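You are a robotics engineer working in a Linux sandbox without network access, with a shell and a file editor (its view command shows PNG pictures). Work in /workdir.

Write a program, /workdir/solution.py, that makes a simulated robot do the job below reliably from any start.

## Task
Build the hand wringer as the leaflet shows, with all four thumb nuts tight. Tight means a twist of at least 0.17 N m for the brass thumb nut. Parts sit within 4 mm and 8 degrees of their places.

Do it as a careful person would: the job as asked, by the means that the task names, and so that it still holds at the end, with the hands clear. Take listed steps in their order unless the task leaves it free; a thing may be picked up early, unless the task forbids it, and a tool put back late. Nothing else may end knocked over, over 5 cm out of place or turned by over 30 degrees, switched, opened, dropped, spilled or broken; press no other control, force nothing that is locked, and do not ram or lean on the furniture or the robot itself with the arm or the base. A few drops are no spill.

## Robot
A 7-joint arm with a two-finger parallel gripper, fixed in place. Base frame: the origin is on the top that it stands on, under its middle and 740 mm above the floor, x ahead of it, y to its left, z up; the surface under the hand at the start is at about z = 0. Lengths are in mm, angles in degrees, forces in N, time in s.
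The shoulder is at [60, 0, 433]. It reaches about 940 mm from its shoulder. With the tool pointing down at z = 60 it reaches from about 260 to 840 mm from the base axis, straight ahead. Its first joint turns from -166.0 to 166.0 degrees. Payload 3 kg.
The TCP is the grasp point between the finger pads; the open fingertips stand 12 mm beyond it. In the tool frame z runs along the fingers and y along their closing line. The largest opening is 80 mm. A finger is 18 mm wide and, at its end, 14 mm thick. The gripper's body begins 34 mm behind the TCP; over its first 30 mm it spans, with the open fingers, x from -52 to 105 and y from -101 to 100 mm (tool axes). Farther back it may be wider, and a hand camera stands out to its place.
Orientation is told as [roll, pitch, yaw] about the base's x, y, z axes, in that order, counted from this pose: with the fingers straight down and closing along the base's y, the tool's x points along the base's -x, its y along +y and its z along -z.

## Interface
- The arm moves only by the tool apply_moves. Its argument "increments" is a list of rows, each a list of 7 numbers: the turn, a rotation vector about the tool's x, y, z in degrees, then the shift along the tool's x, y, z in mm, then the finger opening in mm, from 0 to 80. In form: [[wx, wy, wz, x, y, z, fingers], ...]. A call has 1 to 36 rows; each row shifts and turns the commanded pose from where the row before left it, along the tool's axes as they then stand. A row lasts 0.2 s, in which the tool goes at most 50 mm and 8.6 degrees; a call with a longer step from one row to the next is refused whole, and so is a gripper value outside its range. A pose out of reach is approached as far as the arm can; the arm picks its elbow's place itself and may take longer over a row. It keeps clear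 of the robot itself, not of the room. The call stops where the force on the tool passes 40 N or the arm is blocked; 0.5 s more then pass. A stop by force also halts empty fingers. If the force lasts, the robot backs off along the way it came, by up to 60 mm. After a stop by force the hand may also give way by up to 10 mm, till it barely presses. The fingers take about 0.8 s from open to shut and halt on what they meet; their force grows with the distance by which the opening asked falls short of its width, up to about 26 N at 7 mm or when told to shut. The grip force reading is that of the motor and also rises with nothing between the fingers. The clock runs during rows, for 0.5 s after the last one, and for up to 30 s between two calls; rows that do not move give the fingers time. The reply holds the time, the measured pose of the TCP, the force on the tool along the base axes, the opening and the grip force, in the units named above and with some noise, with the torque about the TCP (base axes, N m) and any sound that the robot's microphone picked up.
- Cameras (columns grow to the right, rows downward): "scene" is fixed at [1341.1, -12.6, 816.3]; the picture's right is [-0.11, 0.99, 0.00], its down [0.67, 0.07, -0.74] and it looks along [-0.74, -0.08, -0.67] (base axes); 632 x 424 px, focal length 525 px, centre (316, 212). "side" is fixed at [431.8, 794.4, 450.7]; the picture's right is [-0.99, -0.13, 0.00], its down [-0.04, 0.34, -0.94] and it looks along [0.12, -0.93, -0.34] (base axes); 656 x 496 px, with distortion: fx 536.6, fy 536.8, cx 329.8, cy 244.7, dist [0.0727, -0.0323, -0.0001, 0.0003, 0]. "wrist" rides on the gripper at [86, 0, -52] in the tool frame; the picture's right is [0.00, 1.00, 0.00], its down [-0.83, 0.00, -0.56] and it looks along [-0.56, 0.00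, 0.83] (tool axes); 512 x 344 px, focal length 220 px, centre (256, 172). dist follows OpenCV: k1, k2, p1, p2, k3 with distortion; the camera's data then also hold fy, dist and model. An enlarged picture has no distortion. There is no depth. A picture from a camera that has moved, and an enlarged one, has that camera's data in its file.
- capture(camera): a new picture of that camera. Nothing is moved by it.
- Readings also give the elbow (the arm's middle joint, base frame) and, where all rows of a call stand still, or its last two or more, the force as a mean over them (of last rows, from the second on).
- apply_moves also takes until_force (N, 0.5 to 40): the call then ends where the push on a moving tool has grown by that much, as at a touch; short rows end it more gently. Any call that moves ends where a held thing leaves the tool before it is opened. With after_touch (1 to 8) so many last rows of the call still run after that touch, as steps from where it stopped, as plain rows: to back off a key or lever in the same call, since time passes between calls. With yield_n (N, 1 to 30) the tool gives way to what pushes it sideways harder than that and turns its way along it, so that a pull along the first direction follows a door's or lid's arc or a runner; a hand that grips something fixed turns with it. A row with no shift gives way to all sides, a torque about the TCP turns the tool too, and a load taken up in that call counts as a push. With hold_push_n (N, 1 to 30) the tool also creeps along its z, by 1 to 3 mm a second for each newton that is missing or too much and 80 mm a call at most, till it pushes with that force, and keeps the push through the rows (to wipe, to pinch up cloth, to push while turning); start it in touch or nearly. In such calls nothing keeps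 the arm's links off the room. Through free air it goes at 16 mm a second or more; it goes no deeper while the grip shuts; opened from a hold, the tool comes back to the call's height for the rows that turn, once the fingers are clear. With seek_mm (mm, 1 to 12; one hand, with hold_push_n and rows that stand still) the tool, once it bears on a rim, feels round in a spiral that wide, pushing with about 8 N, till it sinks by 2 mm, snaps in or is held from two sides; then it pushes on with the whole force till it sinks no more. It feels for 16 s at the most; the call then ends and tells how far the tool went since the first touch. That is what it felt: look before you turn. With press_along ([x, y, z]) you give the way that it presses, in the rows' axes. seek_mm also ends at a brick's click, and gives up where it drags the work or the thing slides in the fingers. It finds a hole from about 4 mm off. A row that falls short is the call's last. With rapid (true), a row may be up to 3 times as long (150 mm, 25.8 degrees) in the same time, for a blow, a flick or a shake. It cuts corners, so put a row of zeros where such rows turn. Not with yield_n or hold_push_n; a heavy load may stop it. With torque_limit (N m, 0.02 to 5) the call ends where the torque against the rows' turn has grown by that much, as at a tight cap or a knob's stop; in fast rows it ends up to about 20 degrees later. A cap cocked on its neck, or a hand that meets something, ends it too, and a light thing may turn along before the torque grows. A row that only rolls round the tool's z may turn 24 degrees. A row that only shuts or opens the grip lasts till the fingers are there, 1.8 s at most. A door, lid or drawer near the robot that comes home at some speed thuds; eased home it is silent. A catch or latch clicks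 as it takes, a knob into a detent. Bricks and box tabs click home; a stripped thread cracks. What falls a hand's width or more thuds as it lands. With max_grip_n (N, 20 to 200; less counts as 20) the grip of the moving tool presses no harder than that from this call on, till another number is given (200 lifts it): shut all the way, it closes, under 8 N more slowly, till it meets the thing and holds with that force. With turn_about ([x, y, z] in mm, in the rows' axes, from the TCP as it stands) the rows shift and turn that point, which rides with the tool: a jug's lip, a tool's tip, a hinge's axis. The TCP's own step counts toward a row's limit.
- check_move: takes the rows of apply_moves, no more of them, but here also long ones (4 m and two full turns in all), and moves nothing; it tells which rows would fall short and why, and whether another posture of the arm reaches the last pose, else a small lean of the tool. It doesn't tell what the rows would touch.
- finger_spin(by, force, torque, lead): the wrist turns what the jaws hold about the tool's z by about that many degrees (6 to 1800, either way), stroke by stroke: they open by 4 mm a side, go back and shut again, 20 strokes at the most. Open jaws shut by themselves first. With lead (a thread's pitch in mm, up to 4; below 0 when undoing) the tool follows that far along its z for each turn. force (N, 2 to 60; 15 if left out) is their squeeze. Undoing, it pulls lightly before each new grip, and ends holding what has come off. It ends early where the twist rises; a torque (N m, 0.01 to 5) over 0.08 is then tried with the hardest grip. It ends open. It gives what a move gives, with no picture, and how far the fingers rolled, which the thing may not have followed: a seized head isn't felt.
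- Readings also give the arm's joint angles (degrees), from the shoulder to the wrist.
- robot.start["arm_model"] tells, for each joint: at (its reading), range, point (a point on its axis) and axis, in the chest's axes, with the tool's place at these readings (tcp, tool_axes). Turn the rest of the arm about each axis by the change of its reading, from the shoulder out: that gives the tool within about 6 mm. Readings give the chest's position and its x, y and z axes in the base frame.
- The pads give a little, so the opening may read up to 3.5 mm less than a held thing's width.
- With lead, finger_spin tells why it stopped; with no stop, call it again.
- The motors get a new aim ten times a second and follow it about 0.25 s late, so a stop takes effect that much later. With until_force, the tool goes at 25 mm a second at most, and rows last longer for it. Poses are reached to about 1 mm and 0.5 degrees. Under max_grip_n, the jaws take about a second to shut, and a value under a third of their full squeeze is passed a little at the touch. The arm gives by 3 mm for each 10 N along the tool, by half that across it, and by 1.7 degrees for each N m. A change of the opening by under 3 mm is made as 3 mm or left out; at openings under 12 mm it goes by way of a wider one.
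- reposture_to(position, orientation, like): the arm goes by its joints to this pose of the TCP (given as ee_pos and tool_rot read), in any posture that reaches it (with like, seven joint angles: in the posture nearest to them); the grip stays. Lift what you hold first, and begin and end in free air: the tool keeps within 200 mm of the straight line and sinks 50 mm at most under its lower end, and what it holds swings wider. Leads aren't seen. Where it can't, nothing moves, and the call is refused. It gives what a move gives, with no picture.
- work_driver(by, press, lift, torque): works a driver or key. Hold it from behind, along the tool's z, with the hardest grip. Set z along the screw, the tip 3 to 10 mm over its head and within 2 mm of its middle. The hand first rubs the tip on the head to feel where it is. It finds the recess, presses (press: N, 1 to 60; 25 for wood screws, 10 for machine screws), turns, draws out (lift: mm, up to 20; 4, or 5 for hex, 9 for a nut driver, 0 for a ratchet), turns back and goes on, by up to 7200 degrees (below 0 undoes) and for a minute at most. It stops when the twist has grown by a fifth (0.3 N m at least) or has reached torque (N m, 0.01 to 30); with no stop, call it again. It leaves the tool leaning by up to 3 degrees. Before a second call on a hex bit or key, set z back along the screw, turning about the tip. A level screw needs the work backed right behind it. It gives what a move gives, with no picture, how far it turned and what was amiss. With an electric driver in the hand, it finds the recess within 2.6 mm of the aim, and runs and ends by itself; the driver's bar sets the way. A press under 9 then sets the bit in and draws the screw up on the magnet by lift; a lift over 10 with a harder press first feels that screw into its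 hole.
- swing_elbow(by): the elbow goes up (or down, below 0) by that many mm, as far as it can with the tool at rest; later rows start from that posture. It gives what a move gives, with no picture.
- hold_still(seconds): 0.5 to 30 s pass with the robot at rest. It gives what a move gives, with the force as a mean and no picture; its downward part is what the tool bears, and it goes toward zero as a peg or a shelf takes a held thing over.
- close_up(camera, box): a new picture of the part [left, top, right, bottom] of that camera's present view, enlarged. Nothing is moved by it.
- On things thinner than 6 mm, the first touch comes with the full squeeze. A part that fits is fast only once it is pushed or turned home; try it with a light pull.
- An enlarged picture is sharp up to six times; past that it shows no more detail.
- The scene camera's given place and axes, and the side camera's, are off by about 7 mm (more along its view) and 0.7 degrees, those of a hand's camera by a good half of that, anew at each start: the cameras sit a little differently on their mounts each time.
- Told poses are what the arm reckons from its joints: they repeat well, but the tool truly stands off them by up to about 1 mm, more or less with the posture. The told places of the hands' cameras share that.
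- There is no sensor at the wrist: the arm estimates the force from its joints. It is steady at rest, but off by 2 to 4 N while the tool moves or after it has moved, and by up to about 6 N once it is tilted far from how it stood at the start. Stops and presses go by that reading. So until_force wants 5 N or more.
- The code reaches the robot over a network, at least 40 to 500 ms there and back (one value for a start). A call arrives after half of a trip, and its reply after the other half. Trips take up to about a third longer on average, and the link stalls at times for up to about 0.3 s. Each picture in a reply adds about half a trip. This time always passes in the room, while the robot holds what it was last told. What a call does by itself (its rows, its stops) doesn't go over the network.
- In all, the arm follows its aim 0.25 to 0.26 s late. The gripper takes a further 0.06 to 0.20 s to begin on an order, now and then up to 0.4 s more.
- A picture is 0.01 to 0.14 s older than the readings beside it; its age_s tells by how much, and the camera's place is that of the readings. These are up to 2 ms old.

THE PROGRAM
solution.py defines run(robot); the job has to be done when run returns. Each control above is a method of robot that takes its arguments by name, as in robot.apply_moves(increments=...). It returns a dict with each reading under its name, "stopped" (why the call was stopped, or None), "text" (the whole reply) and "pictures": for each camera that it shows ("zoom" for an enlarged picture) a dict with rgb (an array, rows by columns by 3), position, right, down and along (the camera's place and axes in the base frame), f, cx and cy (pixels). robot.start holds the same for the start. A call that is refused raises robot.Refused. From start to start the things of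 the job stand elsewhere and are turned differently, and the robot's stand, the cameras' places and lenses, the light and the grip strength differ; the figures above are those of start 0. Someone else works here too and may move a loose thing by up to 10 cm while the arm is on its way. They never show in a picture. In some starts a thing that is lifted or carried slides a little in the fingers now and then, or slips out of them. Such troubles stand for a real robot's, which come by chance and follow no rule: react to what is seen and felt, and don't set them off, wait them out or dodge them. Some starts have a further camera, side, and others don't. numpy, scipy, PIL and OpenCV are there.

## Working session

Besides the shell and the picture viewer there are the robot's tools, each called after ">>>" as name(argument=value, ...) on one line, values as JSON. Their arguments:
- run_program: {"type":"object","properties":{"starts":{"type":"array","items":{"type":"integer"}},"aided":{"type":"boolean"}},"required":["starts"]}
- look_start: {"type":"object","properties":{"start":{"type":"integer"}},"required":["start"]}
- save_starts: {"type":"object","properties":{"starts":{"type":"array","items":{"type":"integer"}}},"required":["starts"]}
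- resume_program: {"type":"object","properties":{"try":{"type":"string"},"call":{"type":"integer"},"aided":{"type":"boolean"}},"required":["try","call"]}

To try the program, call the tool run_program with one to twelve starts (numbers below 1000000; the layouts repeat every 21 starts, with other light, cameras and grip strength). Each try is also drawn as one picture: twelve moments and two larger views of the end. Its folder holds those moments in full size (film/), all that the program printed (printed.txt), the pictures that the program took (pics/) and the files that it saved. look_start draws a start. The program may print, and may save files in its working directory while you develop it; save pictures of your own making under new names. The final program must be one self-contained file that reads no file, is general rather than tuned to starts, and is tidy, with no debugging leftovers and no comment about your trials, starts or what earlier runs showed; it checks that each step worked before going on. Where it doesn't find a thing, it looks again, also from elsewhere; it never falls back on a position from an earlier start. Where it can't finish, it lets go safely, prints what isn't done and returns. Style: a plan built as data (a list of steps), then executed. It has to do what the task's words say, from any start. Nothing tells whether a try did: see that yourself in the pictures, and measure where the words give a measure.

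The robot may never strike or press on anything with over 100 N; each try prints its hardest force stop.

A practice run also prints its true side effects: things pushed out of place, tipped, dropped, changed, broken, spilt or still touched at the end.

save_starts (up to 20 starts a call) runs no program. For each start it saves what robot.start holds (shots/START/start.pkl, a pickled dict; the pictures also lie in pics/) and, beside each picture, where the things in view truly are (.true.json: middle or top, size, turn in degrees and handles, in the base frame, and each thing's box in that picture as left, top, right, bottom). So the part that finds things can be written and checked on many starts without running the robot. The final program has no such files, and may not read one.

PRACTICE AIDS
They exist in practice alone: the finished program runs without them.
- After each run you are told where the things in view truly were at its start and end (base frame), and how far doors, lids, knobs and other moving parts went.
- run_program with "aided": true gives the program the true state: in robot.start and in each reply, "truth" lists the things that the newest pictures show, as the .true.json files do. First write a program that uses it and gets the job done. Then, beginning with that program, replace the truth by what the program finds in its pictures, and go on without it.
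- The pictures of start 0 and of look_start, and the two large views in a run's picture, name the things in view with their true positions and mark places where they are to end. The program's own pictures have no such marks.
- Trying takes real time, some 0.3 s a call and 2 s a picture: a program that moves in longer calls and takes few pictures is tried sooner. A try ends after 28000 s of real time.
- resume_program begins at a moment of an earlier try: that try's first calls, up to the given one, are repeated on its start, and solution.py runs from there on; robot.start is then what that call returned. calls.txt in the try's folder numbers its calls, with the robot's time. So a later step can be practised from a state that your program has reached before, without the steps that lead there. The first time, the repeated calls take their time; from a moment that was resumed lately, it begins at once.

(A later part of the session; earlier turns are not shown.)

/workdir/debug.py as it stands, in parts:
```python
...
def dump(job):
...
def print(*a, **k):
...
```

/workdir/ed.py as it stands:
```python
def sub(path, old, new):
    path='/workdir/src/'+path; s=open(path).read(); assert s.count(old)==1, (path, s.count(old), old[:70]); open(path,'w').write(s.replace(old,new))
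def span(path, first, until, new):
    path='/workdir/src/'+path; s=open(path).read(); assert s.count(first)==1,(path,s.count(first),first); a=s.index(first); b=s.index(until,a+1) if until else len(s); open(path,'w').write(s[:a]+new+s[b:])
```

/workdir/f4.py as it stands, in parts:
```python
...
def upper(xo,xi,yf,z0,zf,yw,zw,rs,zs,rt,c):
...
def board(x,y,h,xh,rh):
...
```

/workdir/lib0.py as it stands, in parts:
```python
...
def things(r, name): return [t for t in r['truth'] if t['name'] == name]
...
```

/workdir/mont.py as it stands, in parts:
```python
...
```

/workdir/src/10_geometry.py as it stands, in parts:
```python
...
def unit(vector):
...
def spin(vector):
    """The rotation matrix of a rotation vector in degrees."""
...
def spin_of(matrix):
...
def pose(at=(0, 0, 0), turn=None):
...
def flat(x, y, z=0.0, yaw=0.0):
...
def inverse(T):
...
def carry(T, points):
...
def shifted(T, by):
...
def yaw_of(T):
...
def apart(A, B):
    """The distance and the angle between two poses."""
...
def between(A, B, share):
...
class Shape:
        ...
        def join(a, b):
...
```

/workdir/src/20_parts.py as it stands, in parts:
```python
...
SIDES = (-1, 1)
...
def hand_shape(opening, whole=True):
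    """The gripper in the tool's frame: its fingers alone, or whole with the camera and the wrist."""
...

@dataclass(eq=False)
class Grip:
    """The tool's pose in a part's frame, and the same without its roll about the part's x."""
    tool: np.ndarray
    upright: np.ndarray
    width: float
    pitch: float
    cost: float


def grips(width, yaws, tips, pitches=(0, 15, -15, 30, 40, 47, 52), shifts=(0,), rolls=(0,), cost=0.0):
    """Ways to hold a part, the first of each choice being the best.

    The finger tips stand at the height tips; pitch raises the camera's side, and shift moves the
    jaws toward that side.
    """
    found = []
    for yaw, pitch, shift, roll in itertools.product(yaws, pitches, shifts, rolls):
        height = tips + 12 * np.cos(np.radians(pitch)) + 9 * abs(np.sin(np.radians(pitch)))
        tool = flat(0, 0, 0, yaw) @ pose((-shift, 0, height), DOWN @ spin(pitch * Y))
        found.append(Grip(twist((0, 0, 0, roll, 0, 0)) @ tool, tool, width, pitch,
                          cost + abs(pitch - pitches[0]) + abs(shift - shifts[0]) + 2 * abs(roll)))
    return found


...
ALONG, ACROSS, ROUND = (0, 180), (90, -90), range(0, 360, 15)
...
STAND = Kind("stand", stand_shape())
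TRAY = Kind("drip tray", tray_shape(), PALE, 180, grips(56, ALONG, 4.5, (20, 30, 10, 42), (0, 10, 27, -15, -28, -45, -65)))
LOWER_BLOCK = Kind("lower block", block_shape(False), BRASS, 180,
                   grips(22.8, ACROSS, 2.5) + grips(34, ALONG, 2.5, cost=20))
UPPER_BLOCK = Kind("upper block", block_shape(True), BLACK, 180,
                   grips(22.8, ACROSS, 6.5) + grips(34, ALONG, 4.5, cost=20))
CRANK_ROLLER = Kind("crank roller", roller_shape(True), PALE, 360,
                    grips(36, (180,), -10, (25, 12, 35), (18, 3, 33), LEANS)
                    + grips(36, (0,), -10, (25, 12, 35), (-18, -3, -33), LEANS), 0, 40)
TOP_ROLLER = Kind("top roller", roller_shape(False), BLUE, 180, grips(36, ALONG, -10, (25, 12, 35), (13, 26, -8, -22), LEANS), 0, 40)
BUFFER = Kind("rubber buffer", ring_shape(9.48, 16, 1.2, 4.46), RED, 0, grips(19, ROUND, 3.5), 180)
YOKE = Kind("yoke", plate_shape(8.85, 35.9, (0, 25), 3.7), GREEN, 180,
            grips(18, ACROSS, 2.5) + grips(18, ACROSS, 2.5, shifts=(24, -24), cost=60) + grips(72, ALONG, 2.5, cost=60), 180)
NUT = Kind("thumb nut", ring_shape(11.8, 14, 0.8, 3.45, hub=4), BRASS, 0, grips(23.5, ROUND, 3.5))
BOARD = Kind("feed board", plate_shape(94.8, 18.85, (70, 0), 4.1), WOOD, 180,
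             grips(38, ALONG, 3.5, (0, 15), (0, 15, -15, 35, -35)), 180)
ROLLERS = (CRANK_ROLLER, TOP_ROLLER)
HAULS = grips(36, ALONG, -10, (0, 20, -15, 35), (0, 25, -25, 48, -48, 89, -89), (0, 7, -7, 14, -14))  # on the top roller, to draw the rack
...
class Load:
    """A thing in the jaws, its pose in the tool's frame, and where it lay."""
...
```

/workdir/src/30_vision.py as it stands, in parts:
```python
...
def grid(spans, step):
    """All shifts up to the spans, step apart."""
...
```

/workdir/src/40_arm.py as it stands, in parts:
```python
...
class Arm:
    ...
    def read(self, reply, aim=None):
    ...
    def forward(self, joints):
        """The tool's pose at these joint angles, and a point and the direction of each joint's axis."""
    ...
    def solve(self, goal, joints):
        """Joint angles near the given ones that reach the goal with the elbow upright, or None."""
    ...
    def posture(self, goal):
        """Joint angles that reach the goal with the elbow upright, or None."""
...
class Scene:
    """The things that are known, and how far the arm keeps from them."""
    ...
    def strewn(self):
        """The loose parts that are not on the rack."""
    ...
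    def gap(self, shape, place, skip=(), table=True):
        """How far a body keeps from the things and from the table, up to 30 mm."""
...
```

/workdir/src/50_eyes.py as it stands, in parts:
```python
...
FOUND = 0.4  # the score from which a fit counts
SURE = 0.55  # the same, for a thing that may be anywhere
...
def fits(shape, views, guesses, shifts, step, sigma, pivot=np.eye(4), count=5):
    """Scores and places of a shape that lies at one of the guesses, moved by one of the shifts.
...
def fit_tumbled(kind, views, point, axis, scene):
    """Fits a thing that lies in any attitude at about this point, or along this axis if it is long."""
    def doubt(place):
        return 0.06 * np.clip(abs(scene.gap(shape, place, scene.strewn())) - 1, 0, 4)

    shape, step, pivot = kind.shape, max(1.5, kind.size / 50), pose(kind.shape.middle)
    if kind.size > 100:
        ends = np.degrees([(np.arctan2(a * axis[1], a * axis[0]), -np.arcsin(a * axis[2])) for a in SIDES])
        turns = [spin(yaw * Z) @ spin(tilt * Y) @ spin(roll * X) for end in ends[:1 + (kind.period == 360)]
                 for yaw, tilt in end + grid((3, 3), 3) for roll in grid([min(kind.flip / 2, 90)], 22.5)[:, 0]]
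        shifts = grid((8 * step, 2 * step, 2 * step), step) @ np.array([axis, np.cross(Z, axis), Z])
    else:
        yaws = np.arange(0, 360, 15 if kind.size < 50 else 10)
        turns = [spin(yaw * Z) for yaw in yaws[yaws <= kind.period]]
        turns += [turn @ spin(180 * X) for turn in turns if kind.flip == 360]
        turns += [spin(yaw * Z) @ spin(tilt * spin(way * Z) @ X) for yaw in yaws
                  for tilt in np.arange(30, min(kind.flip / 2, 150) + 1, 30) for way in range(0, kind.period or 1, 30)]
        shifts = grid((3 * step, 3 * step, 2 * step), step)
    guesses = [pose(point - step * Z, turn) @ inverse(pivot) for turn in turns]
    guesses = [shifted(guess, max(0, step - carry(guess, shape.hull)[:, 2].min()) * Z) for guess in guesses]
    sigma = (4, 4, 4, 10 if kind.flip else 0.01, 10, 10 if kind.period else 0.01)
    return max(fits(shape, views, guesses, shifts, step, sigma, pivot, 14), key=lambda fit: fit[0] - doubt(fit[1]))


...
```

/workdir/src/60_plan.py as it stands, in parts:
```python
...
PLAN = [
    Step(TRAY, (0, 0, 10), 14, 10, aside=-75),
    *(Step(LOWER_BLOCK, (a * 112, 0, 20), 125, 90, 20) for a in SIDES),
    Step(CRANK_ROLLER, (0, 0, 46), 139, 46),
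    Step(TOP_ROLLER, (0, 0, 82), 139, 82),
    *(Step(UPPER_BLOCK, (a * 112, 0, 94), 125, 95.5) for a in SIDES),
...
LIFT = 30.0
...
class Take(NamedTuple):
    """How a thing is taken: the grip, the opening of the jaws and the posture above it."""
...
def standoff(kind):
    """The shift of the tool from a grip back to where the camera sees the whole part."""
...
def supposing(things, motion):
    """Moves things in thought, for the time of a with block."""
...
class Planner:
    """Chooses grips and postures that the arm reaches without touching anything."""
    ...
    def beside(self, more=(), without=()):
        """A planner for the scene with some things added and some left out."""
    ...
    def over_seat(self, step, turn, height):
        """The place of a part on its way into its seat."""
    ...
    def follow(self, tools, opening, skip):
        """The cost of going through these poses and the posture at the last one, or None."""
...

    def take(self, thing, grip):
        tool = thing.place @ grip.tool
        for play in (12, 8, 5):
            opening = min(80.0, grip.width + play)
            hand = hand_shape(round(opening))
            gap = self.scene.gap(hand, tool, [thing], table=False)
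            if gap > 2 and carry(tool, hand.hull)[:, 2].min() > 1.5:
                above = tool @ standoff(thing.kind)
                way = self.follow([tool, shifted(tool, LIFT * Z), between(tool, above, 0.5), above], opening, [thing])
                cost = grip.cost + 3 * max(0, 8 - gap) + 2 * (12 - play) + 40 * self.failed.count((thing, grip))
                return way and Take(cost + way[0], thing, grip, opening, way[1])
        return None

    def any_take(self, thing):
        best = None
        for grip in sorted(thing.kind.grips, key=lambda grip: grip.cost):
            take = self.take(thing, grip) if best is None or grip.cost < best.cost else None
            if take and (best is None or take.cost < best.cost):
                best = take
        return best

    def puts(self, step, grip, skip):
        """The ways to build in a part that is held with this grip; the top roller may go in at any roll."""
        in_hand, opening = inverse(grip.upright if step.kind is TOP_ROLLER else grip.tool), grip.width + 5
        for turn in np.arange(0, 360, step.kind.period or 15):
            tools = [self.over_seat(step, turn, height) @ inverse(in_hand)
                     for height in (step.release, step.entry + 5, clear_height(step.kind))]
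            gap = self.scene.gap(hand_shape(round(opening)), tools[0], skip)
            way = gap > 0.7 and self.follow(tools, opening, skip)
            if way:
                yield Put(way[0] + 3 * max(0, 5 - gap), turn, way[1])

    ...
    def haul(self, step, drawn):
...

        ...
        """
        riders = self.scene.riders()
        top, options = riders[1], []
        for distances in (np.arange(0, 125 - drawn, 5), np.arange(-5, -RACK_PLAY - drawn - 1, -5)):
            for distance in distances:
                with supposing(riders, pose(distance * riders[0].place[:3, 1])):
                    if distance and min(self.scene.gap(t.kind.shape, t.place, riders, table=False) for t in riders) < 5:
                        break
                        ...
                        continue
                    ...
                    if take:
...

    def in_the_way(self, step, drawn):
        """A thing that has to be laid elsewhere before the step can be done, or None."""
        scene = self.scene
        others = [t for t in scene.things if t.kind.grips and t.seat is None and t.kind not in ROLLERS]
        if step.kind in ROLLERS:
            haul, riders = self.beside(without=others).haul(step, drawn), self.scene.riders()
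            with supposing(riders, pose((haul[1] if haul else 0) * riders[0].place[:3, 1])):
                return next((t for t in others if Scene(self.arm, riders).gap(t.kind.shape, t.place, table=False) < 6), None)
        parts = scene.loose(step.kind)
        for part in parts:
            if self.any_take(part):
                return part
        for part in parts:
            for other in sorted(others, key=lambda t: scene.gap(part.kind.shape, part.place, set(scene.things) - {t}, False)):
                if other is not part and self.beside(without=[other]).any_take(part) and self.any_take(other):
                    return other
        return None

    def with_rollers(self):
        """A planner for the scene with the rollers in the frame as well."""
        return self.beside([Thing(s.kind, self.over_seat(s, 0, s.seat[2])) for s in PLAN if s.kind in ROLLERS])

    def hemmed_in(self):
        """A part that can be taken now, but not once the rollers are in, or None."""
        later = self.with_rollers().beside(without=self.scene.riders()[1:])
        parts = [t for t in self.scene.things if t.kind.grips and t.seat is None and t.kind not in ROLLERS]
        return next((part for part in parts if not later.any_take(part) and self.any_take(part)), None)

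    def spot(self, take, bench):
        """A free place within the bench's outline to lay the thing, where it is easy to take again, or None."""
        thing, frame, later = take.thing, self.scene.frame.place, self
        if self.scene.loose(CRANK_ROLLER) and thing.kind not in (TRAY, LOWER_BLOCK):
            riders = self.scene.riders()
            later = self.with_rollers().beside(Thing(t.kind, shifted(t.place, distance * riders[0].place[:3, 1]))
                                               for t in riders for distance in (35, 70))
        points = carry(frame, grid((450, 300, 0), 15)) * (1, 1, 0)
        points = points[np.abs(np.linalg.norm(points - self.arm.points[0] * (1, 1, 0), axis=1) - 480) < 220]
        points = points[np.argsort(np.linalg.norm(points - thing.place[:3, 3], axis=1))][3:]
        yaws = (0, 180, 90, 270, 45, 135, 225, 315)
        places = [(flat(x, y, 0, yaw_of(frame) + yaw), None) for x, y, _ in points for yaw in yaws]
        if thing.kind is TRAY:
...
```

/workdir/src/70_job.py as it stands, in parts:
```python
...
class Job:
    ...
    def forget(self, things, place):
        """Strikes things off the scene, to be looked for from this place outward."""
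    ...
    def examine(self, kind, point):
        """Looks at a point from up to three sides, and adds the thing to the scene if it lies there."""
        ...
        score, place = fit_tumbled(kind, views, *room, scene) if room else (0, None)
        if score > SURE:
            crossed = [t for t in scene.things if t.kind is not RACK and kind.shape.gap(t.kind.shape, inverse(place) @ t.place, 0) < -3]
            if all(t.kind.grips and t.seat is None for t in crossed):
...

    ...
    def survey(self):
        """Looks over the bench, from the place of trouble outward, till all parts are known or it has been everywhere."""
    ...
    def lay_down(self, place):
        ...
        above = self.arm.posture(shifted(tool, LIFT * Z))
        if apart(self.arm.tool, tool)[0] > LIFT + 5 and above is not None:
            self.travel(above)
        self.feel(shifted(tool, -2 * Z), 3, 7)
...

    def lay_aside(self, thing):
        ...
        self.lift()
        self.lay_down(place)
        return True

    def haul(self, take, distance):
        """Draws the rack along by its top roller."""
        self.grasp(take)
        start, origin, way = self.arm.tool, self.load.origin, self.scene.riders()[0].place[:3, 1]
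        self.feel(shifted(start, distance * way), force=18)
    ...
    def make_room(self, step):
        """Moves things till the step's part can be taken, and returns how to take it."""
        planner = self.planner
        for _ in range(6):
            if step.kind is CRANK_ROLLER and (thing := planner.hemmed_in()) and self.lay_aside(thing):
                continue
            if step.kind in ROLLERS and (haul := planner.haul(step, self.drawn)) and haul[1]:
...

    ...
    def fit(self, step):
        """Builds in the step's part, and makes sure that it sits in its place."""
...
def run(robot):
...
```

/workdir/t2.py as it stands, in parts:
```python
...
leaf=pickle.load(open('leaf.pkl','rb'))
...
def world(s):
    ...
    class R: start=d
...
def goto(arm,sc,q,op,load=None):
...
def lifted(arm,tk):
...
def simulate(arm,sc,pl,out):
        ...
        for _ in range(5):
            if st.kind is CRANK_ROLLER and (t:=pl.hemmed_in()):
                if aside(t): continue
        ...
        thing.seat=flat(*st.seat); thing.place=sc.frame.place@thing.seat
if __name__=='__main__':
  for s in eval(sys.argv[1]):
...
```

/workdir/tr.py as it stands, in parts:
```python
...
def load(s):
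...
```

```bash
cd /workdir && cat v/o1.txt v/o2.txt | sed 's/ \+/ /g' | paste - - 
```

```text
0_036 thumb n 0.80 z7.6 d[ 0 0 -2] up[ 0. 0. -1.] g0.5 S 2s	0_038 lower b 0.83 z12.3 d[-2 -2 -2] up[-1. 0. -0.] g0.8 S 10s
0_040 upper b 0.14 z21.5 d[ 5 -2 13] up[-0.5 0.9 -0. ] g-2.3 12s	0_041 upper b 0.79 z11.1 d[4 3 3] up[ 0. -0. 1.] g0.9 S 13s
0_043 rubber 0.90 z8.7 d[ 0 0 -1] up[-0. 0. 1.] g0.6 S 2s	0_045 yoke 0.87 z6.1 d[-1 0 -4] up[-0. -0. 1.] g1.0 S 9s
0_047 thumb nut nothing	0_048 thumb n 0.32 z29.2 d[ 1 -2 -4] up[ 0. 1. -0.] g-2.8 3s
0_050 lower b 0.81 z7.8 d[-1 -5 -4] up[-0. -0. -1.] g-5.7 S 11s	0_051 lower b 0.85 z7.7 d[-1 -1 -5] up[ 0. -0. -1.] g0.7 S 11s
0_053 upper b 0.79 z11.1 d[4 3 0] up[ 0. -0. 1.] g0.8 S 14s	0_055 rubber 0.80 z18.8 d[ 0 0 -2] up[ 0. -0. 1.] g0.8 3s
0_058 drip tr 0.85 z8.7 d[ 2 0 -9] up[0. 0. 1.] g1.1 2s	0_060 top rol 0.82 z40.4 d[-2 0 11] up[-0. -0. 1.] g-1.2 S 2s
14_039 thumb n 0.83 z7.3 d[ 0 -1 -1] up[ 0. -0. -1.] g0.2 S 2s	14_041 lower b 0.77 z7.6 d[-5 3 -2] up[0. 0. 1.] g0.5 S 9s
14_044 rubber 0.83 z8.2 d[ 1 0 -2] up[ 0. -0. 1.] g-1.2 S 2s	14_045 upper b 0.74 z10.5 d[1 2 0] up[-0. -0. 1.] g0.2 S 13s
14_047 yoke 0.87 z5.0 d[ 0 -1 -6] up[-0. 0. 1.] g0.1 S 7s	14_049 thumb n 0.81 z9.8 d[-1 -2 -1] up[-0.2 0.4 0.9] g0.7 3s
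14_051 lower b 0.84 z7.4 d[ 0 0 -3] up[-0. 0. 1.] g0.4 S 10s	14_053 upper b 0.75 z10.7 d[2 5 1] up[0. 0. 1.] g0.4 S 11s
14_055 rubber 0.87 z8.1 d[ 0 1 -2] up[-0. -0. 1.] g0.1 S 1s	14_057 feed bo 0.84 z5.7 d[ 1 1 -11] up[0. 0. 1.] g0.4 S 3s
14_058 feed bo 0.18 z28.3 d[ 18 -26 -11] up[ 0.1 -0.9 0.4] g-4.8 3s	14_059 crank r 0.74 z40.5 d[ 1 -4 -30] up[0. 0. 1.] g-8.9 S 3s
14_060 feed bo 0.71 z7.6 d[ 31 -14 -14] up[-0. -0. 1.] g1.3 2s	14_061 feed bo 0.26 z25.9 d[-10 26 -16] up[ 0. -0.9 0.5] g-1.5 3s
14_062 feed bo 0.92 z5.8 d[ 1 2 -12] up[0. 0. 1.] g0.7 S 3s	14_063 feed bo 0.28 z39.3 d[-8 32 -5] up[-0. -0.9 0.4] g-2.5 3s
14_065 drip tr 0.85 z6.8 d[ 1 3 -11] up[-0. -0. 1.] g0.0 S 3s	14_067 top rol 0.77 z40.3 d[-2 -1 10] up[-0. -0. 1.] g-1.9 S 2s
7_043 thumb n 0.78 z7.3 d[-1 0 -1] up[-0. -0. -1.] g0.2 S 2s	7_046 upper b 0.83 z10.3 d[3 2 1] up[-0. 0. 1.] g-0.0 S 13s
7_047 lower b 0.84 z7.4 d[-1 -1 -3] up[ 0. -0. 1.] g0.3 S 10s	7_049 rubber 0.87 z8.4 d[ 0 0 -2] up[-0. 1. 0.] g-0.9 S 1s
7_051 yoke 0.88 z9.0 d[ 0 0 -2] up[-1. -0. -0.] g0.0 S 7s	7_053 thumb n 0.80 z7.3 d[ 0 0 -1] up[ 0. -0. -1.] g0.1 S 3s
7_055 lower b 0.84 z6.2 d[-1 1 -4] up[-0. -0. -1.] g-0.9 S 12s	7_057 upper b 0.81 z16.3 d[6 1 2] up[-0. 1. -0.] g-0.7 S 12s
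7_059 rubber 0.88 z8.7 d[ 1 0 -2] up[0. 1. 0.] g-0.6 S 2s	7_061 feed bo 0.93 z5.8 d[ 1 -1 -12] up[ 0. -0. 1.] g0.6 S 3s
7_062 feed bo 0.21 z26.1 d[ 1 2 -1] up[-0.1 0.7 0.7] g-1.2 2s	7_063 feed bo 0.91 z5.5 d[ -1 0 -10] up[0. 0. 1.] g0.5 S 3s
7_064 feed bo 0.86 z5.7 d[ 7 -7 -9] up[0. 0. 1.] g0.6 S 3s	7_065 feed bo 0.45 z25.1 d[-10 -15 -6] up[0. 0.9 0.4] g-4.4 2s
7_066 feed bo 0.93 z5.7 d[ -5 5 -11] up[0. 0. 1.] g0.6 S 3s	7_067 feed bo 0.42 z26.2 d[ 11 12 -10] up[-0.1 0.9 0.4] g-2.8 2s
7_068 feed bo 0.29 z35.7 d[ 9 15 1] up[-0.1 0.9 0.4] g-1.5 3s	7_069 feed bo 0.40 z27.8 d[-10 -14 -6] up[-0.1 0.9 0.4] g-1.2 2s
7_070 feed bo 0.23 z24.4 d[ 6 9 -15] up[-0. 1. -0.] g-1.3 2s	7_072 drip tr 0.83 z7.0 d[ 6 0 -7] up[-0. -0. 1.] g0.2 S 3s
7_074 top rol 0.85 z40.1 d[-4 -2 11] up[-0. 0. 1.] g-0.0 S 2s	10_036 thumb n 0.79 z7.5 d[-3 0 -5] up[-0. 0. 1.] g-4.5 S 2s
10_037 upper b 0.14 z9.8 d[2 5 5] up[ 0.1 -0. 1. ] g-6.1 S 11s	10_038 upper b 0.19 z10.0 d[ 1 -3 5] up[-1. 0. -0.] g-1.5 S 15s
10_039 upper b 0.10 z13.3 d[-4 5 9] up[-0.9 -0. 0.5] g-6.0 11s	10_040 upper b 0.27 z17.0 d[ 3 0 -1] up[-0.9 0.5 0. ] g-1.2 14s
10_041 upper b 0.10 z19.1 d[ 0 -2 15] up[-0. 0.9 0.5] g-3.4 13s	10_042 upper b 0.15 z16.5 d[-3 3 11] up[0. 0.9 0.5] g-1.7 12s
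10_043 upper b 0.15 z12.0 d[2 5 7] up[-0.5 -0.1 0.9] g-6.2 13s	10_044 upper b 0.76 z10.5 d[1 0 0] up[ 0. -0. 1.] g0.1 S 11s
10_047 upper b 0.79 z10.8 d[0 3 0] up[-0. 0. 1.] g0.6 S 11s	10_048 lower b 0.75 z11.7 d[-1 -1 -4] up[-1. -0. 0.] g0.2 S 11s
10_050 rubber 0.81 z8.1 d[ 0 0 -2] up[-0. -0. 1.] g0.0 S 2s	10_052 yoke 0.87 z5.4 d[ 3 1 -4] up[-0. 0. 1.] g0.4 S 9s
10_055 lower b 0.83 z6.8 d[ 1 0 -5] up[ 0. -0. -1.] g-0.3 S 10s	10_057 upper b 0.55 z10.4 d[2 6 0] up[ 0. 0.5 -0.9] g-1.2 12s
10_058 upper b 0.24 z10.5 d[-4 5 1] up[-1. -0. 0.] g-1.3 S 12s	10_059 upper b 0.21 z10.4 d[5 5 4] up[-0. -0. 1.] g-5.7 S 11s
```

```bash
cd /workdir && python3 mont.py v/m.png 1 0.8 v/x_10_057.jpg v/x_7_057.jpg v/x_7_055.jpg
```

```text
(no output)
```

View /workdir/v/m.png

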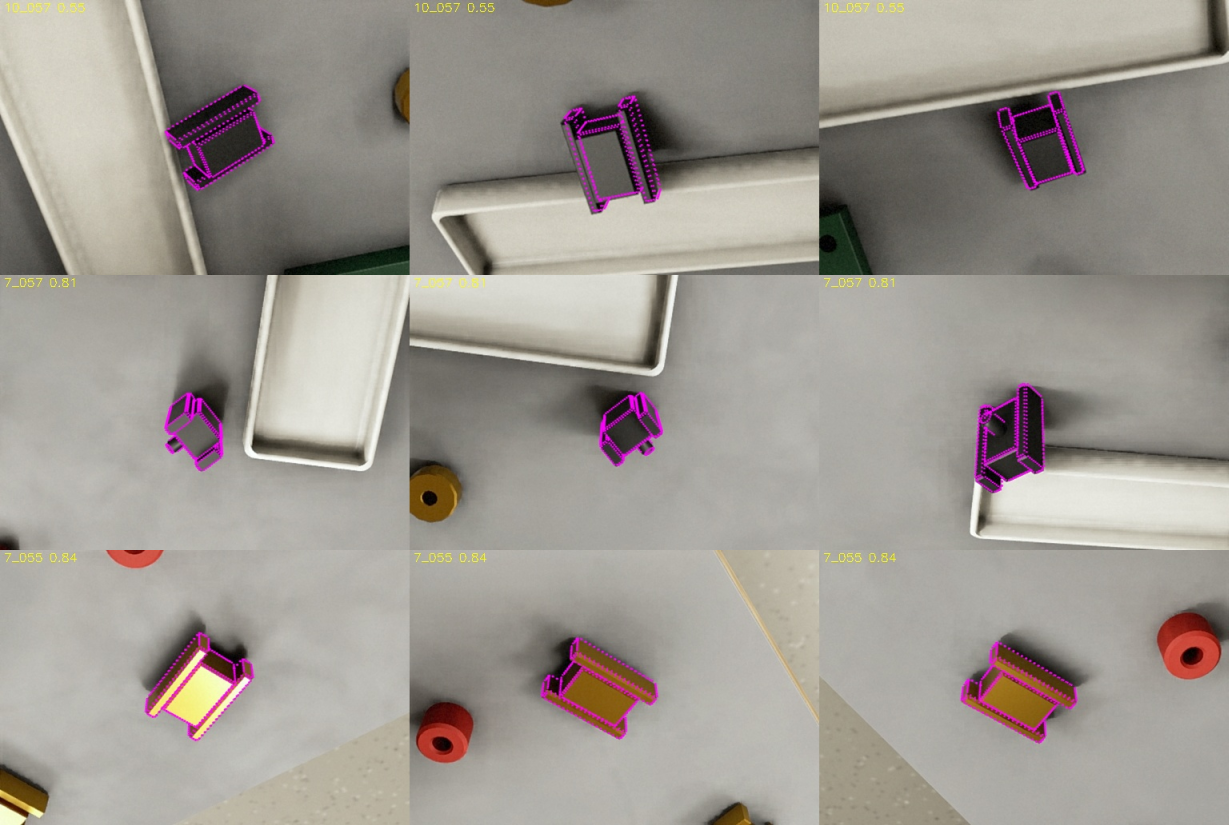

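```bash
cd /workdir && python3 - <<'EOF'
from ed import *
sub('50_eyes.py','''    def doubt(place):
        return 0.06 * np.clip(abs(scene.gap(shape, place, scene.strewn())) - 1, 0, 4)
''','''    def doubt(place):
        """The toll for a place in which the thing would float, or stick in another."""
        return 0.06 * np.clip(max(scene.gap(shape, place), -scene.gap(shape, place, scene.strewn() + scene.riders())) - 1, 0, 4)
''')
sub('50_eyes.py','''    return max(fits(shape, views, guesses, shifts, step, sigma, pivot, 14), key=lambda fit: fit[0] - doubt(fit[1]))
''','''    return max(((score - doubt(place), place) for score, place in fits(shape, views, guesses, shifts, step, sigma, pivot, 14)),
               key=lambda fit: fit[0])
''')
sub('50_eyes.py','grid((8 * step, 2 * step, 2 * step), step)','grid((8 * step, 2 * step, 3 * step), step)')
sub('50_eyes.py','grid((3 * step, 3 * step, 2 * step), step)','grid((4 * step, 4 * step, 2 * step), step)')
sub('70_job.py','''        if score > SURE:
''','''        if score > (SURE if kind.size > 100 else FOUND):
''')
span('20_parts.py','@dataclass(eq=False)\nclass Grip:','def grips(','''@dataclass(eq=False)
class Grip:
    """The tool's pose in a part's frame, and the same without its roll about the part's x.

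    The part is taken as it lies on one of FACES, and laid down turned as lay tells, with so many quarter turns left.
    """
    tool: np.ndarray
    upright: np.ndarray
    width: float
    pitch: float
    cost: float
    face: int = 0
    lay: tuple = (0, 0, 0)
    left: int = 0


''')
sub('20_parts.py','''@dataclass(eq=False)
class Thing:''','''FACES = ((0, 0, 0), (180, 0, 0), (90, 0, 0), (-90, 0, 0), (0, 90, 0), (0, -90, 0))
PAD = np.array(list(itertools.product(range(-8, 9, 2), (0,), range(-6, 12, 2))))


def lying(shape, turn):
    """The place of a shape that lies on the table over the origin, turned by this rotation vector."""
    place = pose(turn=spin(turn)) @ pose(-shape.middle)
    return shifted(place, -carry(place, shape.hull)[:, 2].min() * Z)


def laying(shape, grip):
    """The place over the origin at which a shape is let go: as low as it and the hand can come."""
    place = lying(shape, grip.lay)
    return shifted(place, max(0, 2 - carry(place @ grip.tool, hand_shape(round(grip.width + 12)).hull)[:, 2].min()) * Z)


@functools.cache
def holds(kind):
    """Ways to hold a part on whichever face it lies, to lay it elsewhere; the best first.

    Where that brings it nearer to upright, the hand swings from one end of its pitch to the other,
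    and the part falls the rest of a quarter turn.
    """
    def turns_left(turn):
        return round(1 - (abs(turn[2, 2]) if kind.flip == 180 else turn[2, 2]))

    shape, found = kind.shape, []
    for face, turn in enumerate(FACES[:3] if not kind.period else FACES):
        place = lying(shape, turn)
        for yaw in ROUND if not kind.period and face < 2 else ALONG + ACROSS:
            length, width, height = np.ptp(carry(flat(0, 0, 0, -yaw) @ place, shape.hull), axis=0)
            shifts = (0, 4, 8, -4, *(a * shift for shift in range(14, int(length / 2) - 2, 12) for a in SIDES))
            for tips in {max(2.5, height - 20), max(2.5, height - 8)} if width < 73 else ():
                for grip in grips(width, (yaw,), tips, (0, 15, -15, -28, 30, 40, 47, 52), shifts):
                    hinge, grip.tool = grip.tool[:3, 1], inverse(place) @ grip.tool
                    touch = min((shape.distance(carry(grip.tool, PAD + a * (width / 2 - 0.6) * Y)) < 0).sum() for a in SIDES)
                    swing = (-28 if grip.pitch > 0 else 52) - grip.pitch
                    lean, tipped = 90 - abs(swing), spin(swing * hinge) @ spin(turn)
                    grip.face, grip.lay, grip.left = face, turn, turns_left(place)
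                    if turns_left(tipped) < grip.left and lean < (12 if turns_left(tipped) else 24):
                        grip.lay, grip.left, grip.cost = spin_of(tipped), turns_left(tipped), grip.cost - abs(grip.pitch) + lean
                    drop = carry(laying(shape, grip), shape.hull)[:, 2].min()
                    grip.cost += 40 + 150 * grip.left + 3 * drop + max(0, 20 - touch)
                    if touch >= 5:
                        found.append(grip)
    return sorted(found, key=lambda grip: grip.cost)


@dataclass(eq=False)
class Thing:''')
span('60_plan.py','    def take(self, thing, grip):','    def puts(','''    def take(self, thing, grip):
        tool = thing.place @ grip.tool
        for play in (12, 8, 5):
            opening = min(80.0, grip.width + play)
            hand = hand_shape(round(opening))
            if carry(tool, hand.hull)[:, 2].min() > 1.5 and (gap := self.scene.gap(hand, tool, [thing], table=False)) > 2:
                above = tool @ standoff(thing.kind)
                way = self.follow([tool, shifted(tool, LIFT * Z), between(tool, above, 0.5), above], opening, [thing])
                cost = grip.cost + 3 * max(0, 8 - gap) + 2 * (12 - play) + 40 * self.failed.count((thing, grip))
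                return way and Take(cost + way[0], thing, grip, opening, way[1])
        return None

    def best_take(self, thing, grips):
        best = None
        for grip in sorted(grips, key=lambda grip: grip.cost):
            take = self.take(thing, grip) if best is None or grip.cost < best.cost else None
            if take and (best is None or take.cost < best.cost):
                best = take
        return best

    def any_take(self, thing):
        """The best way to take a thing that is only to be laid elsewhere, or None."""
        kind = thing.kind
        return self.best_take(thing, kind.grips) or self.best_take(thing, HAULS if kind in ROLLERS else holds(kind))

''')
sub('60_plan.py','''        riders = self.scene.riders()
        top, options = riders[1], []
''','''        riders = self.scene.riders()
        if not {step.kind, TOP_ROLLER} <= {rider.kind for rider in riders}:
            return None
        top, options = riders[1], []
''')
span('60_plan.py','    def in_the_way(',None,'''    def in_the_way(self, step, drawn):
        """A thing that has to be laid elsewhere before the step can be done, or None."""
        scene, others, riders = self.scene, self.scene.strewn(), self.scene.riders()
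        if any(rider.kind is step.kind for rider in riders):
            haul = self.beside(without=others).haul(step, drawn)
            with supposing(riders, pose((haul[1] if haul else 0) * riders[0].place[:3, 1])):
                return next((t for t in others if Scene(self.arm, riders).gap(t.kind.shape, t.place, table=False) < 6), None)
        parts = scene.loose(step.kind)
        for part in parts:
            if self.any_take(part):
                return part
        for part in parts:
            for other in sorted(others, key=lambda t: scene.gap(part.kind.shape, part.place, set(scene.things) - {t}, False))[:5]:
                if other is not part and self.any_take(other) and self.beside(without=[other]).any_take(part):
                    return other
        return None

    def later(self, kind):
        """A planner for the scene with the frame built up as far as it is when the last part of this kind is taken."""
        last = max(k for k, step in enumerate(PLAN) if step.kind is kind)
        return self.beside(Thing(step.kind, self.over_seat(step, 0, step.seat[2])) for step in PLAN[:last])

    def astray(self):
        """A part that lies tipped or will be hemmed in by the time that it is needed, and can be taken now; or None."""
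        loose = self.scene.strewn() + self.scene.riders()[1:]
        for part in self.scene.strewn():
            later = self.later(part.kind).beside(without=loose)
            if not any(later.take(part, grip) for grip in part.kind.grips) and self.any_take(part):
                return part
        return None

    def spot(self, take, bench):
        """A free place within the bench's outline to lay the thing, where it is easy to take again, or None."""
        thing, grip, frame, riders = take.thing, take.grip, self.scene.frame.place, self.scene.riders()
        kind, later = thing.kind, self.later(thing.kind)
        if self.scene.loose(CRANK_ROLLER) and kind not in (TRAY, LOWER_BLOCK):
            later = later.beside(Thing(t.kind, shifted(t.place, distance * riders[0].place[:3, 1]))
                                 for t in riders for distance in (35, 70))
        next_grips = [other for other in holds(kind) if other.face == grip.face] if grip.left else kind.grips
        least = min(other.cost for other in next_grips)
        next_grips = [other for other in next_grips if other.cost <= least + 3]
        lay, rest = laying(kind.shape, grip), lying(kind.shape, FACES[grip.face * bool(grip.left)])
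        points = carry(frame, grid((450, 300, 0), 15)) * (1, 1, 0)
        points = points[np.abs(np.linalg.norm(points - self.arm.points[0] * (1, 1, 0), axis=1) - 480) < 220]
        points = points[np.argsort(np.linalg.norm(points - thing.place[:3, 3], axis=1))][3:]
        yaws = (0, 180, 90, 270, 45, 135, 225, 315)
        places = [(flat(x, y, 0, yaw_of(frame) + yaw), None) for x, y, _ in points for yaw in yaws]
        if kind is TRAY:
            places[:0] = [(board.place @ flat(0, 0, 10, yaw), board) for yaw in yaws for board in self.scene.loose(BOARD)]
        for room, (place, under) in itertools.product((24, 14), places):
            corners = carry(place @ lay, kind.shape.corners)[:, :2]
            if not under and ((corners @ bench[:, :2].T + bench[:, 2]).max() > 0
                              or later.scene.gap(kind.shape, place @ lay, [thing], table=False) < room):
                continue
            if under and later.scene.gap(kind.shape, place, [thing, *self.scene.loose(BOARD)], table=False) < 10:
                continue
            with supposing([thing], place @ lay @ inverse(thing.place)):
                down = self.take(thing, grip)
            with supposing([thing], place @ rest @ inverse(thing.place)):
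                again = filter(None, (later.take(thing, other) for other in next_grips))
                if down and down.cost < grip.cost + 55 - room and any(other.cost < least + 48 - room for other in again):
                    return place @ lay
        return None
''')
sub('70_job.py','''        if apart(self.arm.tool, tool)[0] > LIFT + 5 and above is not None:
''','''        if max(np.array(apart(self.arm.tool, tool)) - (LIFT, 0)) > 5 and above is not None:
''')
sub('70_job.py','''        self.lay_down(place)
        return True
''','''        self.lay_down(place)
        if take.grip.face:
            self.forget([thing], place)
            self.examine(thing.kind, carry(place, thing.kind.shape.middle))
            self.survey()
        return True
''')
sub('70_job.py','''        for _ in range(6):
            if step.kind is CRANK_ROLLER and (thing := planner.hemmed_in()) and self.lay_aside(thing):
''','''        for turn in range(12):
            if turn < 6 and (thing := planner.astray()) and self.lay_aside(thing):
''')
s=open('t2.py').read()
s=s.replace('''            if st.kind is CRANK_ROLLER and (t:=pl.hemmed_in()):''','''            if (t:=pl.astray()):''')
open('t2.py','w').write(s)
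EOF
python3 - <<'EOF'
import pickle
l=pickle.load(open('/workdir/leaf.pkl','rb')); print(sorted(l))
EOF
cat > s1.py <<'EOF'
from t2 import *
for k in (NUT,BUFFER,LOWER_BLOCK,UPPER_BLOCK,YOKE,BOARD,TRAY):
    t0=time.time(); H=holds(k); print(k.name,len(H),'%.1fs'%(time.time()-t0))
    for f in range(6):
        G=[g for g in H if g.face==f][:1]
        for g in G: print('   face',f,'n',sum(h.face==f for h in H),'left',g.left,'cost %.0f'%g.cost,'pitch',g.pitch,'w %.0f'%g.width,'drop %.1f'%carry(laying(k.shape,g),k.shape.hull)[:,2].min(),end=';')
    print()
EOF
export OMP_NUM_THREADS=1 OPENBLAS_NUM_THREADS=1; python3 s1.py
```

```text
[0, 1, 2, 3, 4, 5, 6, 7, 8, 9, 10, 11, 12, 13, 14, 15, 16, 17, 18, 19, 21, 22, 23, 24, 25, 26, 27, 28, 29, 30, 31, 32, 33, 34, 35, 36, 37, 38, 39, 40]
thumb nut 1811 0.6s
   face 0 n 1202 left 0 cost 40 pitch 0 w 23 drop 0.0;   face 1 n 486 left 1 cost 217 pitch 52 w 23 drop 0.0;   face 2 n 123 left 0 cost 67 pitch -28 w 24 drop 0.9;
rubber buffer 2492 0.6s
   face 0 n 1158 left 0 cost 42 pitch 0 w 19 drop 0.0;   face 1 n 1158 left 0 cost 42 pitch 0 w 19 drop 0.0;   face 2 n 176 left 0 cost 63 pitch 52 w 19 drop 2.2;
lower block 1262 0.3s
   face 0 n 208 left 0 cost 40 pitch 0 w 23 drop 0.0;   face 1 n 266 left 1 cost 200 pitch -28 w 23 drop 0.0;   face 2 n 187 left 0 cost 57 pitch 52 w 23 drop 1.1;   face 3 n 187 left 0 cost 57 pitch 52 w 23 drop 1.1;   face 4 n 207 left 0 cost 70 pitch 52 w 34 drop 1.0;   face 5 n 207 left 0 cost 70 pitch 52 w 34 drop 1.0;
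upper block 970 0.3s
   face 0 n 144 left 0 cost 40 pitch 0 w 23 drop 0.0;   face 1 n 244 left 1 cost 200 pitch -28 w 23 drop 0.0;   face 2 n 134 left 0 cost 54 pitch -28 w 23 drop 0.0;   face 3 n 134 left 0 cost 54 pitch 52 w 23 drop -0.0;   face 4 n 157 left 0 cost 66 pitch 52 w 34 drop 0.6;   face 5 n 157 left 0 cost 66 pitch 52 w 34 drop 0.6;
yoke 1604 0.3s
   face 0 n 188 left 0 cost 40 pitch 0 w 72 drop 0.0;   face 1 n 188 left 0 cost 40 pitch 0 w 72 drop 0.0;   face 2 n 242 left 0 cost 52 pitch 52 w 18 drop 0.6;   face 3 n 242 left 0 cost 52 pitch 52 w 18 drop 0.6;   face 4 n 372 left 0 cost 66 pitch -28 w 72 drop 2.3;   face 5 n 372 left 0 cost 66 pitch -28 w 72 drop 2.3;
feed board 2344 0.4s
   face 0 n 288 left 0 cost 40 pitch 0 w 38 drop 0.0;   face 1 n 288 left 0 cost 40 pitch 0 w 38 drop 0.0;   face 2 n 576 left 1 cost 190 pitch 0 w 10 drop 0.0;   face 3 n 576 left 1 cost 190 pitch 0 w 10 drop 0.0;   face 4 n 308 left 0 cost 50 pitch -28 w 38 drop 0.0;   face 5 n 308 left 0 cost 50 pitch -28 w 38 drop 0.0;
drip tray 2906 0.5s
   face 0 n 576 left 0 cost 40 pitch 0 w 56 drop 0.0;   face 1 n 576 left 1 cost 200 pitch -28 w 56 drop 0.0;   face 2 n 576 left 1 cost 201 pitch 0 w 13 drop 0.0;   face 3 n 576 left 1 cost 201 pitch 0 w 13 drop 0.0;   face 4 n 301 left 0 cost 50 pitch 52 w 56 drop -0.0;   face 5 n 301 left 0 cost 50 pitch -28 w 56 drop -0.0;
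```

```bash
cd /workdir && python3 - <<'EOF'
from ed import *
sub('20_parts.py','grip.cost += 40 + 150 * grip.left + 3 * drop + max(0, 20 - touch)','grip.cost += 35 + 150 * grip.left + 3 * drop + max(0, 20 - touch) + width / 4')
import pickle
l=pickle.load(open('leaf.pkl','rb')); st=pickle.load(open('runs/036_start20/state1.pkl','rb')); l[20]=next(p for n,p,s in st['things'] if n=='leaflet'); pickle.dump(l,open('leaf.pkl','wb'))
EOF
cat > t3.py <<'EOF'
# offline Monte Carlo of the planner: python3 t3.py plain|move|drop "range(..)" [n]
from t2 import *
import copy
class Fake(Job):
    def __init__(s,arm,sc):
        s.arm,s.scene,s.planner=arm,sc,Planner(arm,sc); s.drawn=0; s.out=[]; s.load=None; s.trouble=None; s.built={}
        s.bench=ConvexHull(np.vstack([[(0,0)]]+[carry(t.place,t.kind.shape.corners)[:,:2] for t in sc.things if t.kind is not STAND])).equations
    def fr(s,T): return carry(inverse(s.scene.frame.place),T[:3,3])[:2].round().astype(int)
    def go(s,q,op,load=None):
        if ROUTES and 'NO' in goto(s.arm,s.scene,q,op,load): s.out.append('NOROUTE')
        s.arm.joints=q; s.arm.tool=s.arm.forward(q)[0]
    def grasp(s,tk): s.go(tk.joints,tk.opening); s.load=Load(tk.thing,inverse(tk.grip.tool),tk.grip,tk.thing.place); s.tk=tk
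    def lift(s): lifted(s.arm,s.tk)
    def lay_down(s,place):
        t,g=s.load.thing,s.load.grip; s.out.append('<%s f%d p%d l%d %s>%s>'%(t.kind.name,g.face,g.pitch,g.left,s.fr(t.place),s.fr(place)))
        q=s.arm.posture(shifted(place@g.tool,LIFT*Z)); s.go(q,g.width,s.load); t.place=place; s.load=None
        s.arm.tool=place@g.tool@standoff(t.kind); s.arm.joints=s.arm.solve(s.arm.tool,q)
    def forget(s,things,place): s.last=things[0]
    def examine(s,kind,point):
        t=s.last; R=t.place[:3,:3]
        if kind.flip==180 and R[2,2]<-0.5: R=R@spin(180*X)
        if not kind.period and abs(R[2,2])<0.5: z=unit(R[:,2]*(1,1,0)); R=np.array([np.cross(Z,z),Z,z]).T
        f=np.abs(R[2]).argmax(); up=R[:,f]*np.sign(R[2,f]); a=np.cross(up,Z); n=np.linalg.norm(a)
        if n>1e-9: R=spin(a/n*np.degrees(np.arcsin(n)))@R
        t.place=pose(point*(1,1,0))@lying(kind.shape,spin_of(R))
    def survey(s): pass
    def haul(s,tk,d):
        s.out.append('[haul %d]'%d); s.go(tk.joints,tk.opening); s.drawn+=d; R=s.scene.riders(); v=d*R[0].place[:3,1]
        for t in R: t.place=shifted(t.place,v)
    def nudge(s,n): s.out.append('{nudge %s %s>%s}'%(n.thing.kind.name,s.fr(n.thing.place),s.fr(shifted(n.thing.place,n.shift)))); n.thing.place=shifted(n.thing.place,n.shift)
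    def step(s,st):
        if not s.scene.loose(st.kind): return True
        try: tk=s.make_room(st); ok=True; th=tk.thing; s.grasp(tk); s.lift()
        except Setback: ok=False; th=s.scene.loose(st.kind)[0]; s.out.append('%s!%s'%(st.kind.name.upper(),s.fr(th.place)))
        if ok:
            put=min(s.planner.puts(st,tk.grip,[th]),key=lambda p:p.cost)
            if st.kind is TOP_ROLLER: s.load.in_hand=inverse(tk.grip.upright)
            s.go(put.joints,tk.grip.width,s.load)
        s.load=None; th.seat=flat(*st.seat); th.place=s.scene.frame.place@th.seat; return ok
    def fork(s):
        f=copy.copy(s); f.arm=copy.copy(s.arm); f.scene=Scene(f.arm,[Thing(t.kind,t.place,t.seat) for t in s.scene.things]); f.planner=Planner(f.arm,f.scene); f.out=[]; return f
W={NUT:[(0,.45),(1,.5),(2,.05)],BUFFER:[(0,.65),(2,.35)],LOWER_BLOCK:[(0,.4),(1,.35),(4,.2),(2,.05)],UPPER_BLOCK:[(0,.6),(1,.15),(2,.1),(4,.15)],YOKE:[(0,.75),(4,.25)]}
def disturb(f,st,mode,rng):
    th=f.scene.loose(st.kind)[0]; p0=th.place; I=inverse(f.scene.frame.place)
    for _ in range(200):
        face=0
        if mode=='move': a=rng.uniform(0,6.283); d=rng.uniform(30,100)*np.array([np.cos(a),np.sin(a),0]); yaw=rng.uniform(-30,30); g=6
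        else:
            small=st.kind.size<50; d=np.r_[rng.normal(0,50 if small else 8,2),0]; yaw=rng.uniform(-180,180) if small else rng.uniform(-10,10); g=0.2
            if st.kind in W: face=rng.choice([a for a,_ in W[st.kind]],p=[b for _,b in W[st.kind]])
        P=flat(*(p0[:3,3]+d)[:2],0,yaw_of(p0)+yaw)@lying(st.kind.shape,FACES[face])
        if st.kind is UPPER_BLOCK and face==1: P=flat(*(p0[:3,3]+d)[:2],0,yaw)@lying(st.kind.shape,(152,0,0))
        if f.scene.gap(st.kind.shape,P,[th],table=False)>g and carry(I,P[:3,3])[1]>-260 and STAND.shape.distance(P[None,:3,3]+70*Z)[0]>5: th.place=P; return face,f.fr(P)
if __name__=='__main__':
  mode=sys.argv[1]; ROUTES=mode=='plain' or len(sys.argv)>4; n=bad=0
  for s in eval(sys.argv[2]):
    t0=time.time(); job=Fake(*world(s)); rng=np.random.default_rng(s)
    for k,st in enumerate(PLAN):
        if mode!='plain' and st.kind not in ROLLERS and job.scene.loose(st.kind):
            for _ in range(int(sys.argv[3])):
                f=job.fork(); t1=time.time(); d=disturb(f,st,mode,rng); ok=True
                for s2 in PLAN[k:]:
                    if s2.kind is st.kind: ok&=f.step(s2)
                n+=1; bad+=not ok
                if not ok or time.time()-t1>40 or 'NOROUTE' in f.out: print(s,k,*d,' '.join(f.out),'%.0fs'%(time.time()-t1),flush=True)
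        job.step(st)
    if mode=='plain': print(s,' '.join(job.out),'%.0fs'%(time.time()-t0),flush=True)
  print('cases',n,'failed',bad)
EOF
export OMP_NUM_THREADS=1 OPENBLAS_NUM_THREADS=1; python3 t3.py plain "range(0,21,2)" > v/o1.txt 2>&1 & python3 t3.py plain "range(1,21,2)" > v/o2.txt 2>&1; wait; cat v/o1.txt v/o2.txt | sed 's/ \+/ /g; s/ f0//g; s/ l0//g'
```

```text
Traceback (most recent call last):
 File "/workdir/t3.py", line 57, in <module>
 t0=time.time(); job=Fake(*world(s)); rng=np.random.default_rng(s)
 ~~~~^^^^^^^^^^^
TypeError: Fake.__init__() takes 3 positional arguments but 4 were given
Traceback (most recent call last):
 File "/workdir/t3.py", line 57, in <module>
 t0=time.time(); job=Fake(*world(s)); rng=np.random.default_rng(s)
 ~~~~^^^^^^^^^^^
TypeError: Fake.__init__() takes 3 positional arguments but 4 were given
```

```bash
cd /workdir && sed -i 's/Fake(\*world(s))/Fake(*world(s)[:2])/' t3.py; export OMP_NUM_THREADS=1 OPENBLAS_NUM_THREADS=1; python3 t3.py plain "range(0,21,2)" > v/o1.txt 2>&1 & python3 t3.py plain "range(1,21,2)" > v/o2.txt 2>&1; wait; cat v/o1.txt v/o2.txt | sed 's/ \+/ /g; s/ f0//g; s/ l0//g'
```

```text
0 [haul 80] [haul -50] <upper block p30 [ 74 -110]>[ 60 -120]> 14s
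2 <drip tray p42 [ 384 -158]>[ -70 -198]> 17s
4 <drip tray p42 [ 440 -105]>[ -72 -218]> <lower block p15 [ 362 -130]>[ 315 -165]> [haul 15] 13s
6 <yoke p30 [222 5]>[210 105]> <drip tray p42 [338 32]>[ -89 -197]> [haul 70] [haul -40] <upper block p30 [ 239 -183]>[ 180 -180]> <rubber buffer p52 [ 334 -113]>[ 180 -180]> 28s
8 <upper block p0 [186 0]>[225 -45]> <feed board p0 [ -78 -134]>[ -15 -135]> [haul 55] [haul -55] 39s
10 <drip tray p30 [ 399 -212]>[ -37 -215]> 8s
12 [haul 30] 21s
14 [haul 30] 13s
16 [haul 60] [haul -50] 22s
18 <drip tray p42 [467 -48]>[ -33 -203]> [haul 25] [haul -30] <upper block p15 [273 20]>[270 -75]> 18s
20 <lower block p30 [ 216 -253]>[ 150 -240]> <upper block p40 [ 210 -176]>[ 165 -180]> <rubber buffer p40 [ 306 -166]>[ 165 -165]> 13s
cases 0 failed 0
1 [haul 30] 15s
3 <thumb nut p0 [174 3]>[120 120]> <drip tray p30 [381 -91]>[ -71 -226]> <upper block p15 [173 -85]>[ 180 -105]> 13s
5 <drip tray p42 [428 70]>[ -38 -227]> <feed board p0 [ -56 -165]>[ 0 -150]> [haul 60] [haul -30] 27s
7 [haul 90] [haul -70] 21s
9 <upper block p0 [177 -48]>[180 -75]> [haul 95] [haul -65] 18s
11 [haul 15] 22s
13 CRANK ROLLER![-273 -76] 29s
15 <drip tray p42 [414 66]>[ -35 -184]> <feed board p0 [ -28 -122]>[ 180 -195]> <lower block p30 [ 95 -120]>[ 75 -120]> [haul 45] [haul -15] 32s
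17 <drip tray p30 [473 -58]>[ 2 -222]> [haul 20] <upper block p15 [176 -63]>[180 -90]> 9s
19 <drip tray p30 [461 9]>[ 43 -206]> [haul 30] 14s
cases 0 failed 0
```

```bash
cd /workdir; export OMP_NUM_THREADS=1 OPENBLAS_NUM_THREADS=1; (timeout 560 python3 t3.py move "range(0,21)" 1 > v/o1.txt 2>&1 & timeout 560 python3 t3.py drop "range(0,21)" 1 > v/o2.txt 2>&1; wait); cat v/o1.txt; echo ----; cat v/o2.txt | sed 's/ \+/ /g' | cut -c1-260
```

```text
8 16 0 [  29 -112] FEED BOARD![  29 -112] 1s
12 11 0 [160  40] THUMB NUT![160  40] 19s
----
0 11 1 [186 -71] THUMB NUT![186 -71] 110s
1 10 0 [171 28] YOKE![171 28] 4s
1 11 1 [114 120] THUMB NUT![114 120] 129s
1 12 1 [286 38] THUMB NUT![286 38] 71s
2 11 1 [142 170] THUMB NUT![142 170] 5s
3 11 1 [162 207] THUMB NUT![162 207] 114s
```

```bash
cd /workdir && cat > s1.py <<'EOF'
import t3
from t3 import *
t3.ROUTES=False
import cProfile,pstats
s,k,face,x,y=map(int,sys.argv[1:6])
job=Fake(*world(s)[:2])
t0=time.time()
for st in PLAN[:k]: job.step(st)
print('prefix %.0f'%(time.time()-t0))
st=PLAN[k]; th=job.scene.loose(st.kind)[0]; th.place=job.scene.frame.place@flat(x,y)@lying(st.kind.shape,FACES[face])
pl=job.planner
def f():
    t0=time.time(); tk=pl.any_take(th); print('take',tk and (tk.cost,tk.grip.pitch,tk.grip.left,tk.grip.cost),time.time()-t0)
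    if tk: p=pl.spot(tk,job.bench); print('spot',p is not None and job.fr(p),time.time()-t0)
cProfile.run('f()','v/prof'); pstats.Stats('v/prof').sort_stats('cumtime').print_stats(12)
EOF
export OMP_NUM_THREADS=1 OPENBLAS_NUM_THREADS=1; python3 s1.py 0 11 1 186 -71 | cut -c1-130 | grep -v "^$" | head -22 & python3 s1.py 1 12 1 286 38 | head -3; wait
```

```text
prefix 11
take (np.float64(224.50669218873077), -28, 1, np.float64(224.50669218873077)) 0.9092562198638916
spot False 39.437400341033936
Tue Dec 29 08:28:33 2026    v/prof
         19877009 function calls (19877002 primitive calls) in 39.437 seconds
   Ordered by: cumulative time
   List reduced from 225 to 12 due to restriction <12>
   ncalls  tottime  percall  cumtime  percall filename:lineno(function)
        1    0.000    0.000   39.438   39.438 {built-in method builtins.exec}
        1    0.000    0.000   39.437   39.437 <string>:1(<module>)
        1    0.001    0.001   39.437   39.437 /workdir/s1.py:12(f)
        1    0.279    0.279   38.527   38.527 <string>:229(spot)
    46213    0.334    0.000   30.362    0.001 <string>:110(take)
    43537    1.073    0.000   25.955    0.001 <string>:218(gap)
   642124    3.856    0.000   24.522    0.000 <string>:246(gap)
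     2583    0.057    0.000   15.652    0.006 <string>:95(follow)
   197418    5.307    0.000   14.063    0.000 <string>:231(distance)
     7050    0.773    0.000    8.483    0.001 <string>:41(solve)
   394836    8.032    0.000    8.032    0.000 <string>:233(join)
    34005    0.411    0.000    6.757    0.000 <string>:43(error)
prefix 12
take (np.float64(224.2256376684067), -28, 1, np.float64(224.2256376684067)) 0.8825383186340332
spot False 42.09499979019165
```

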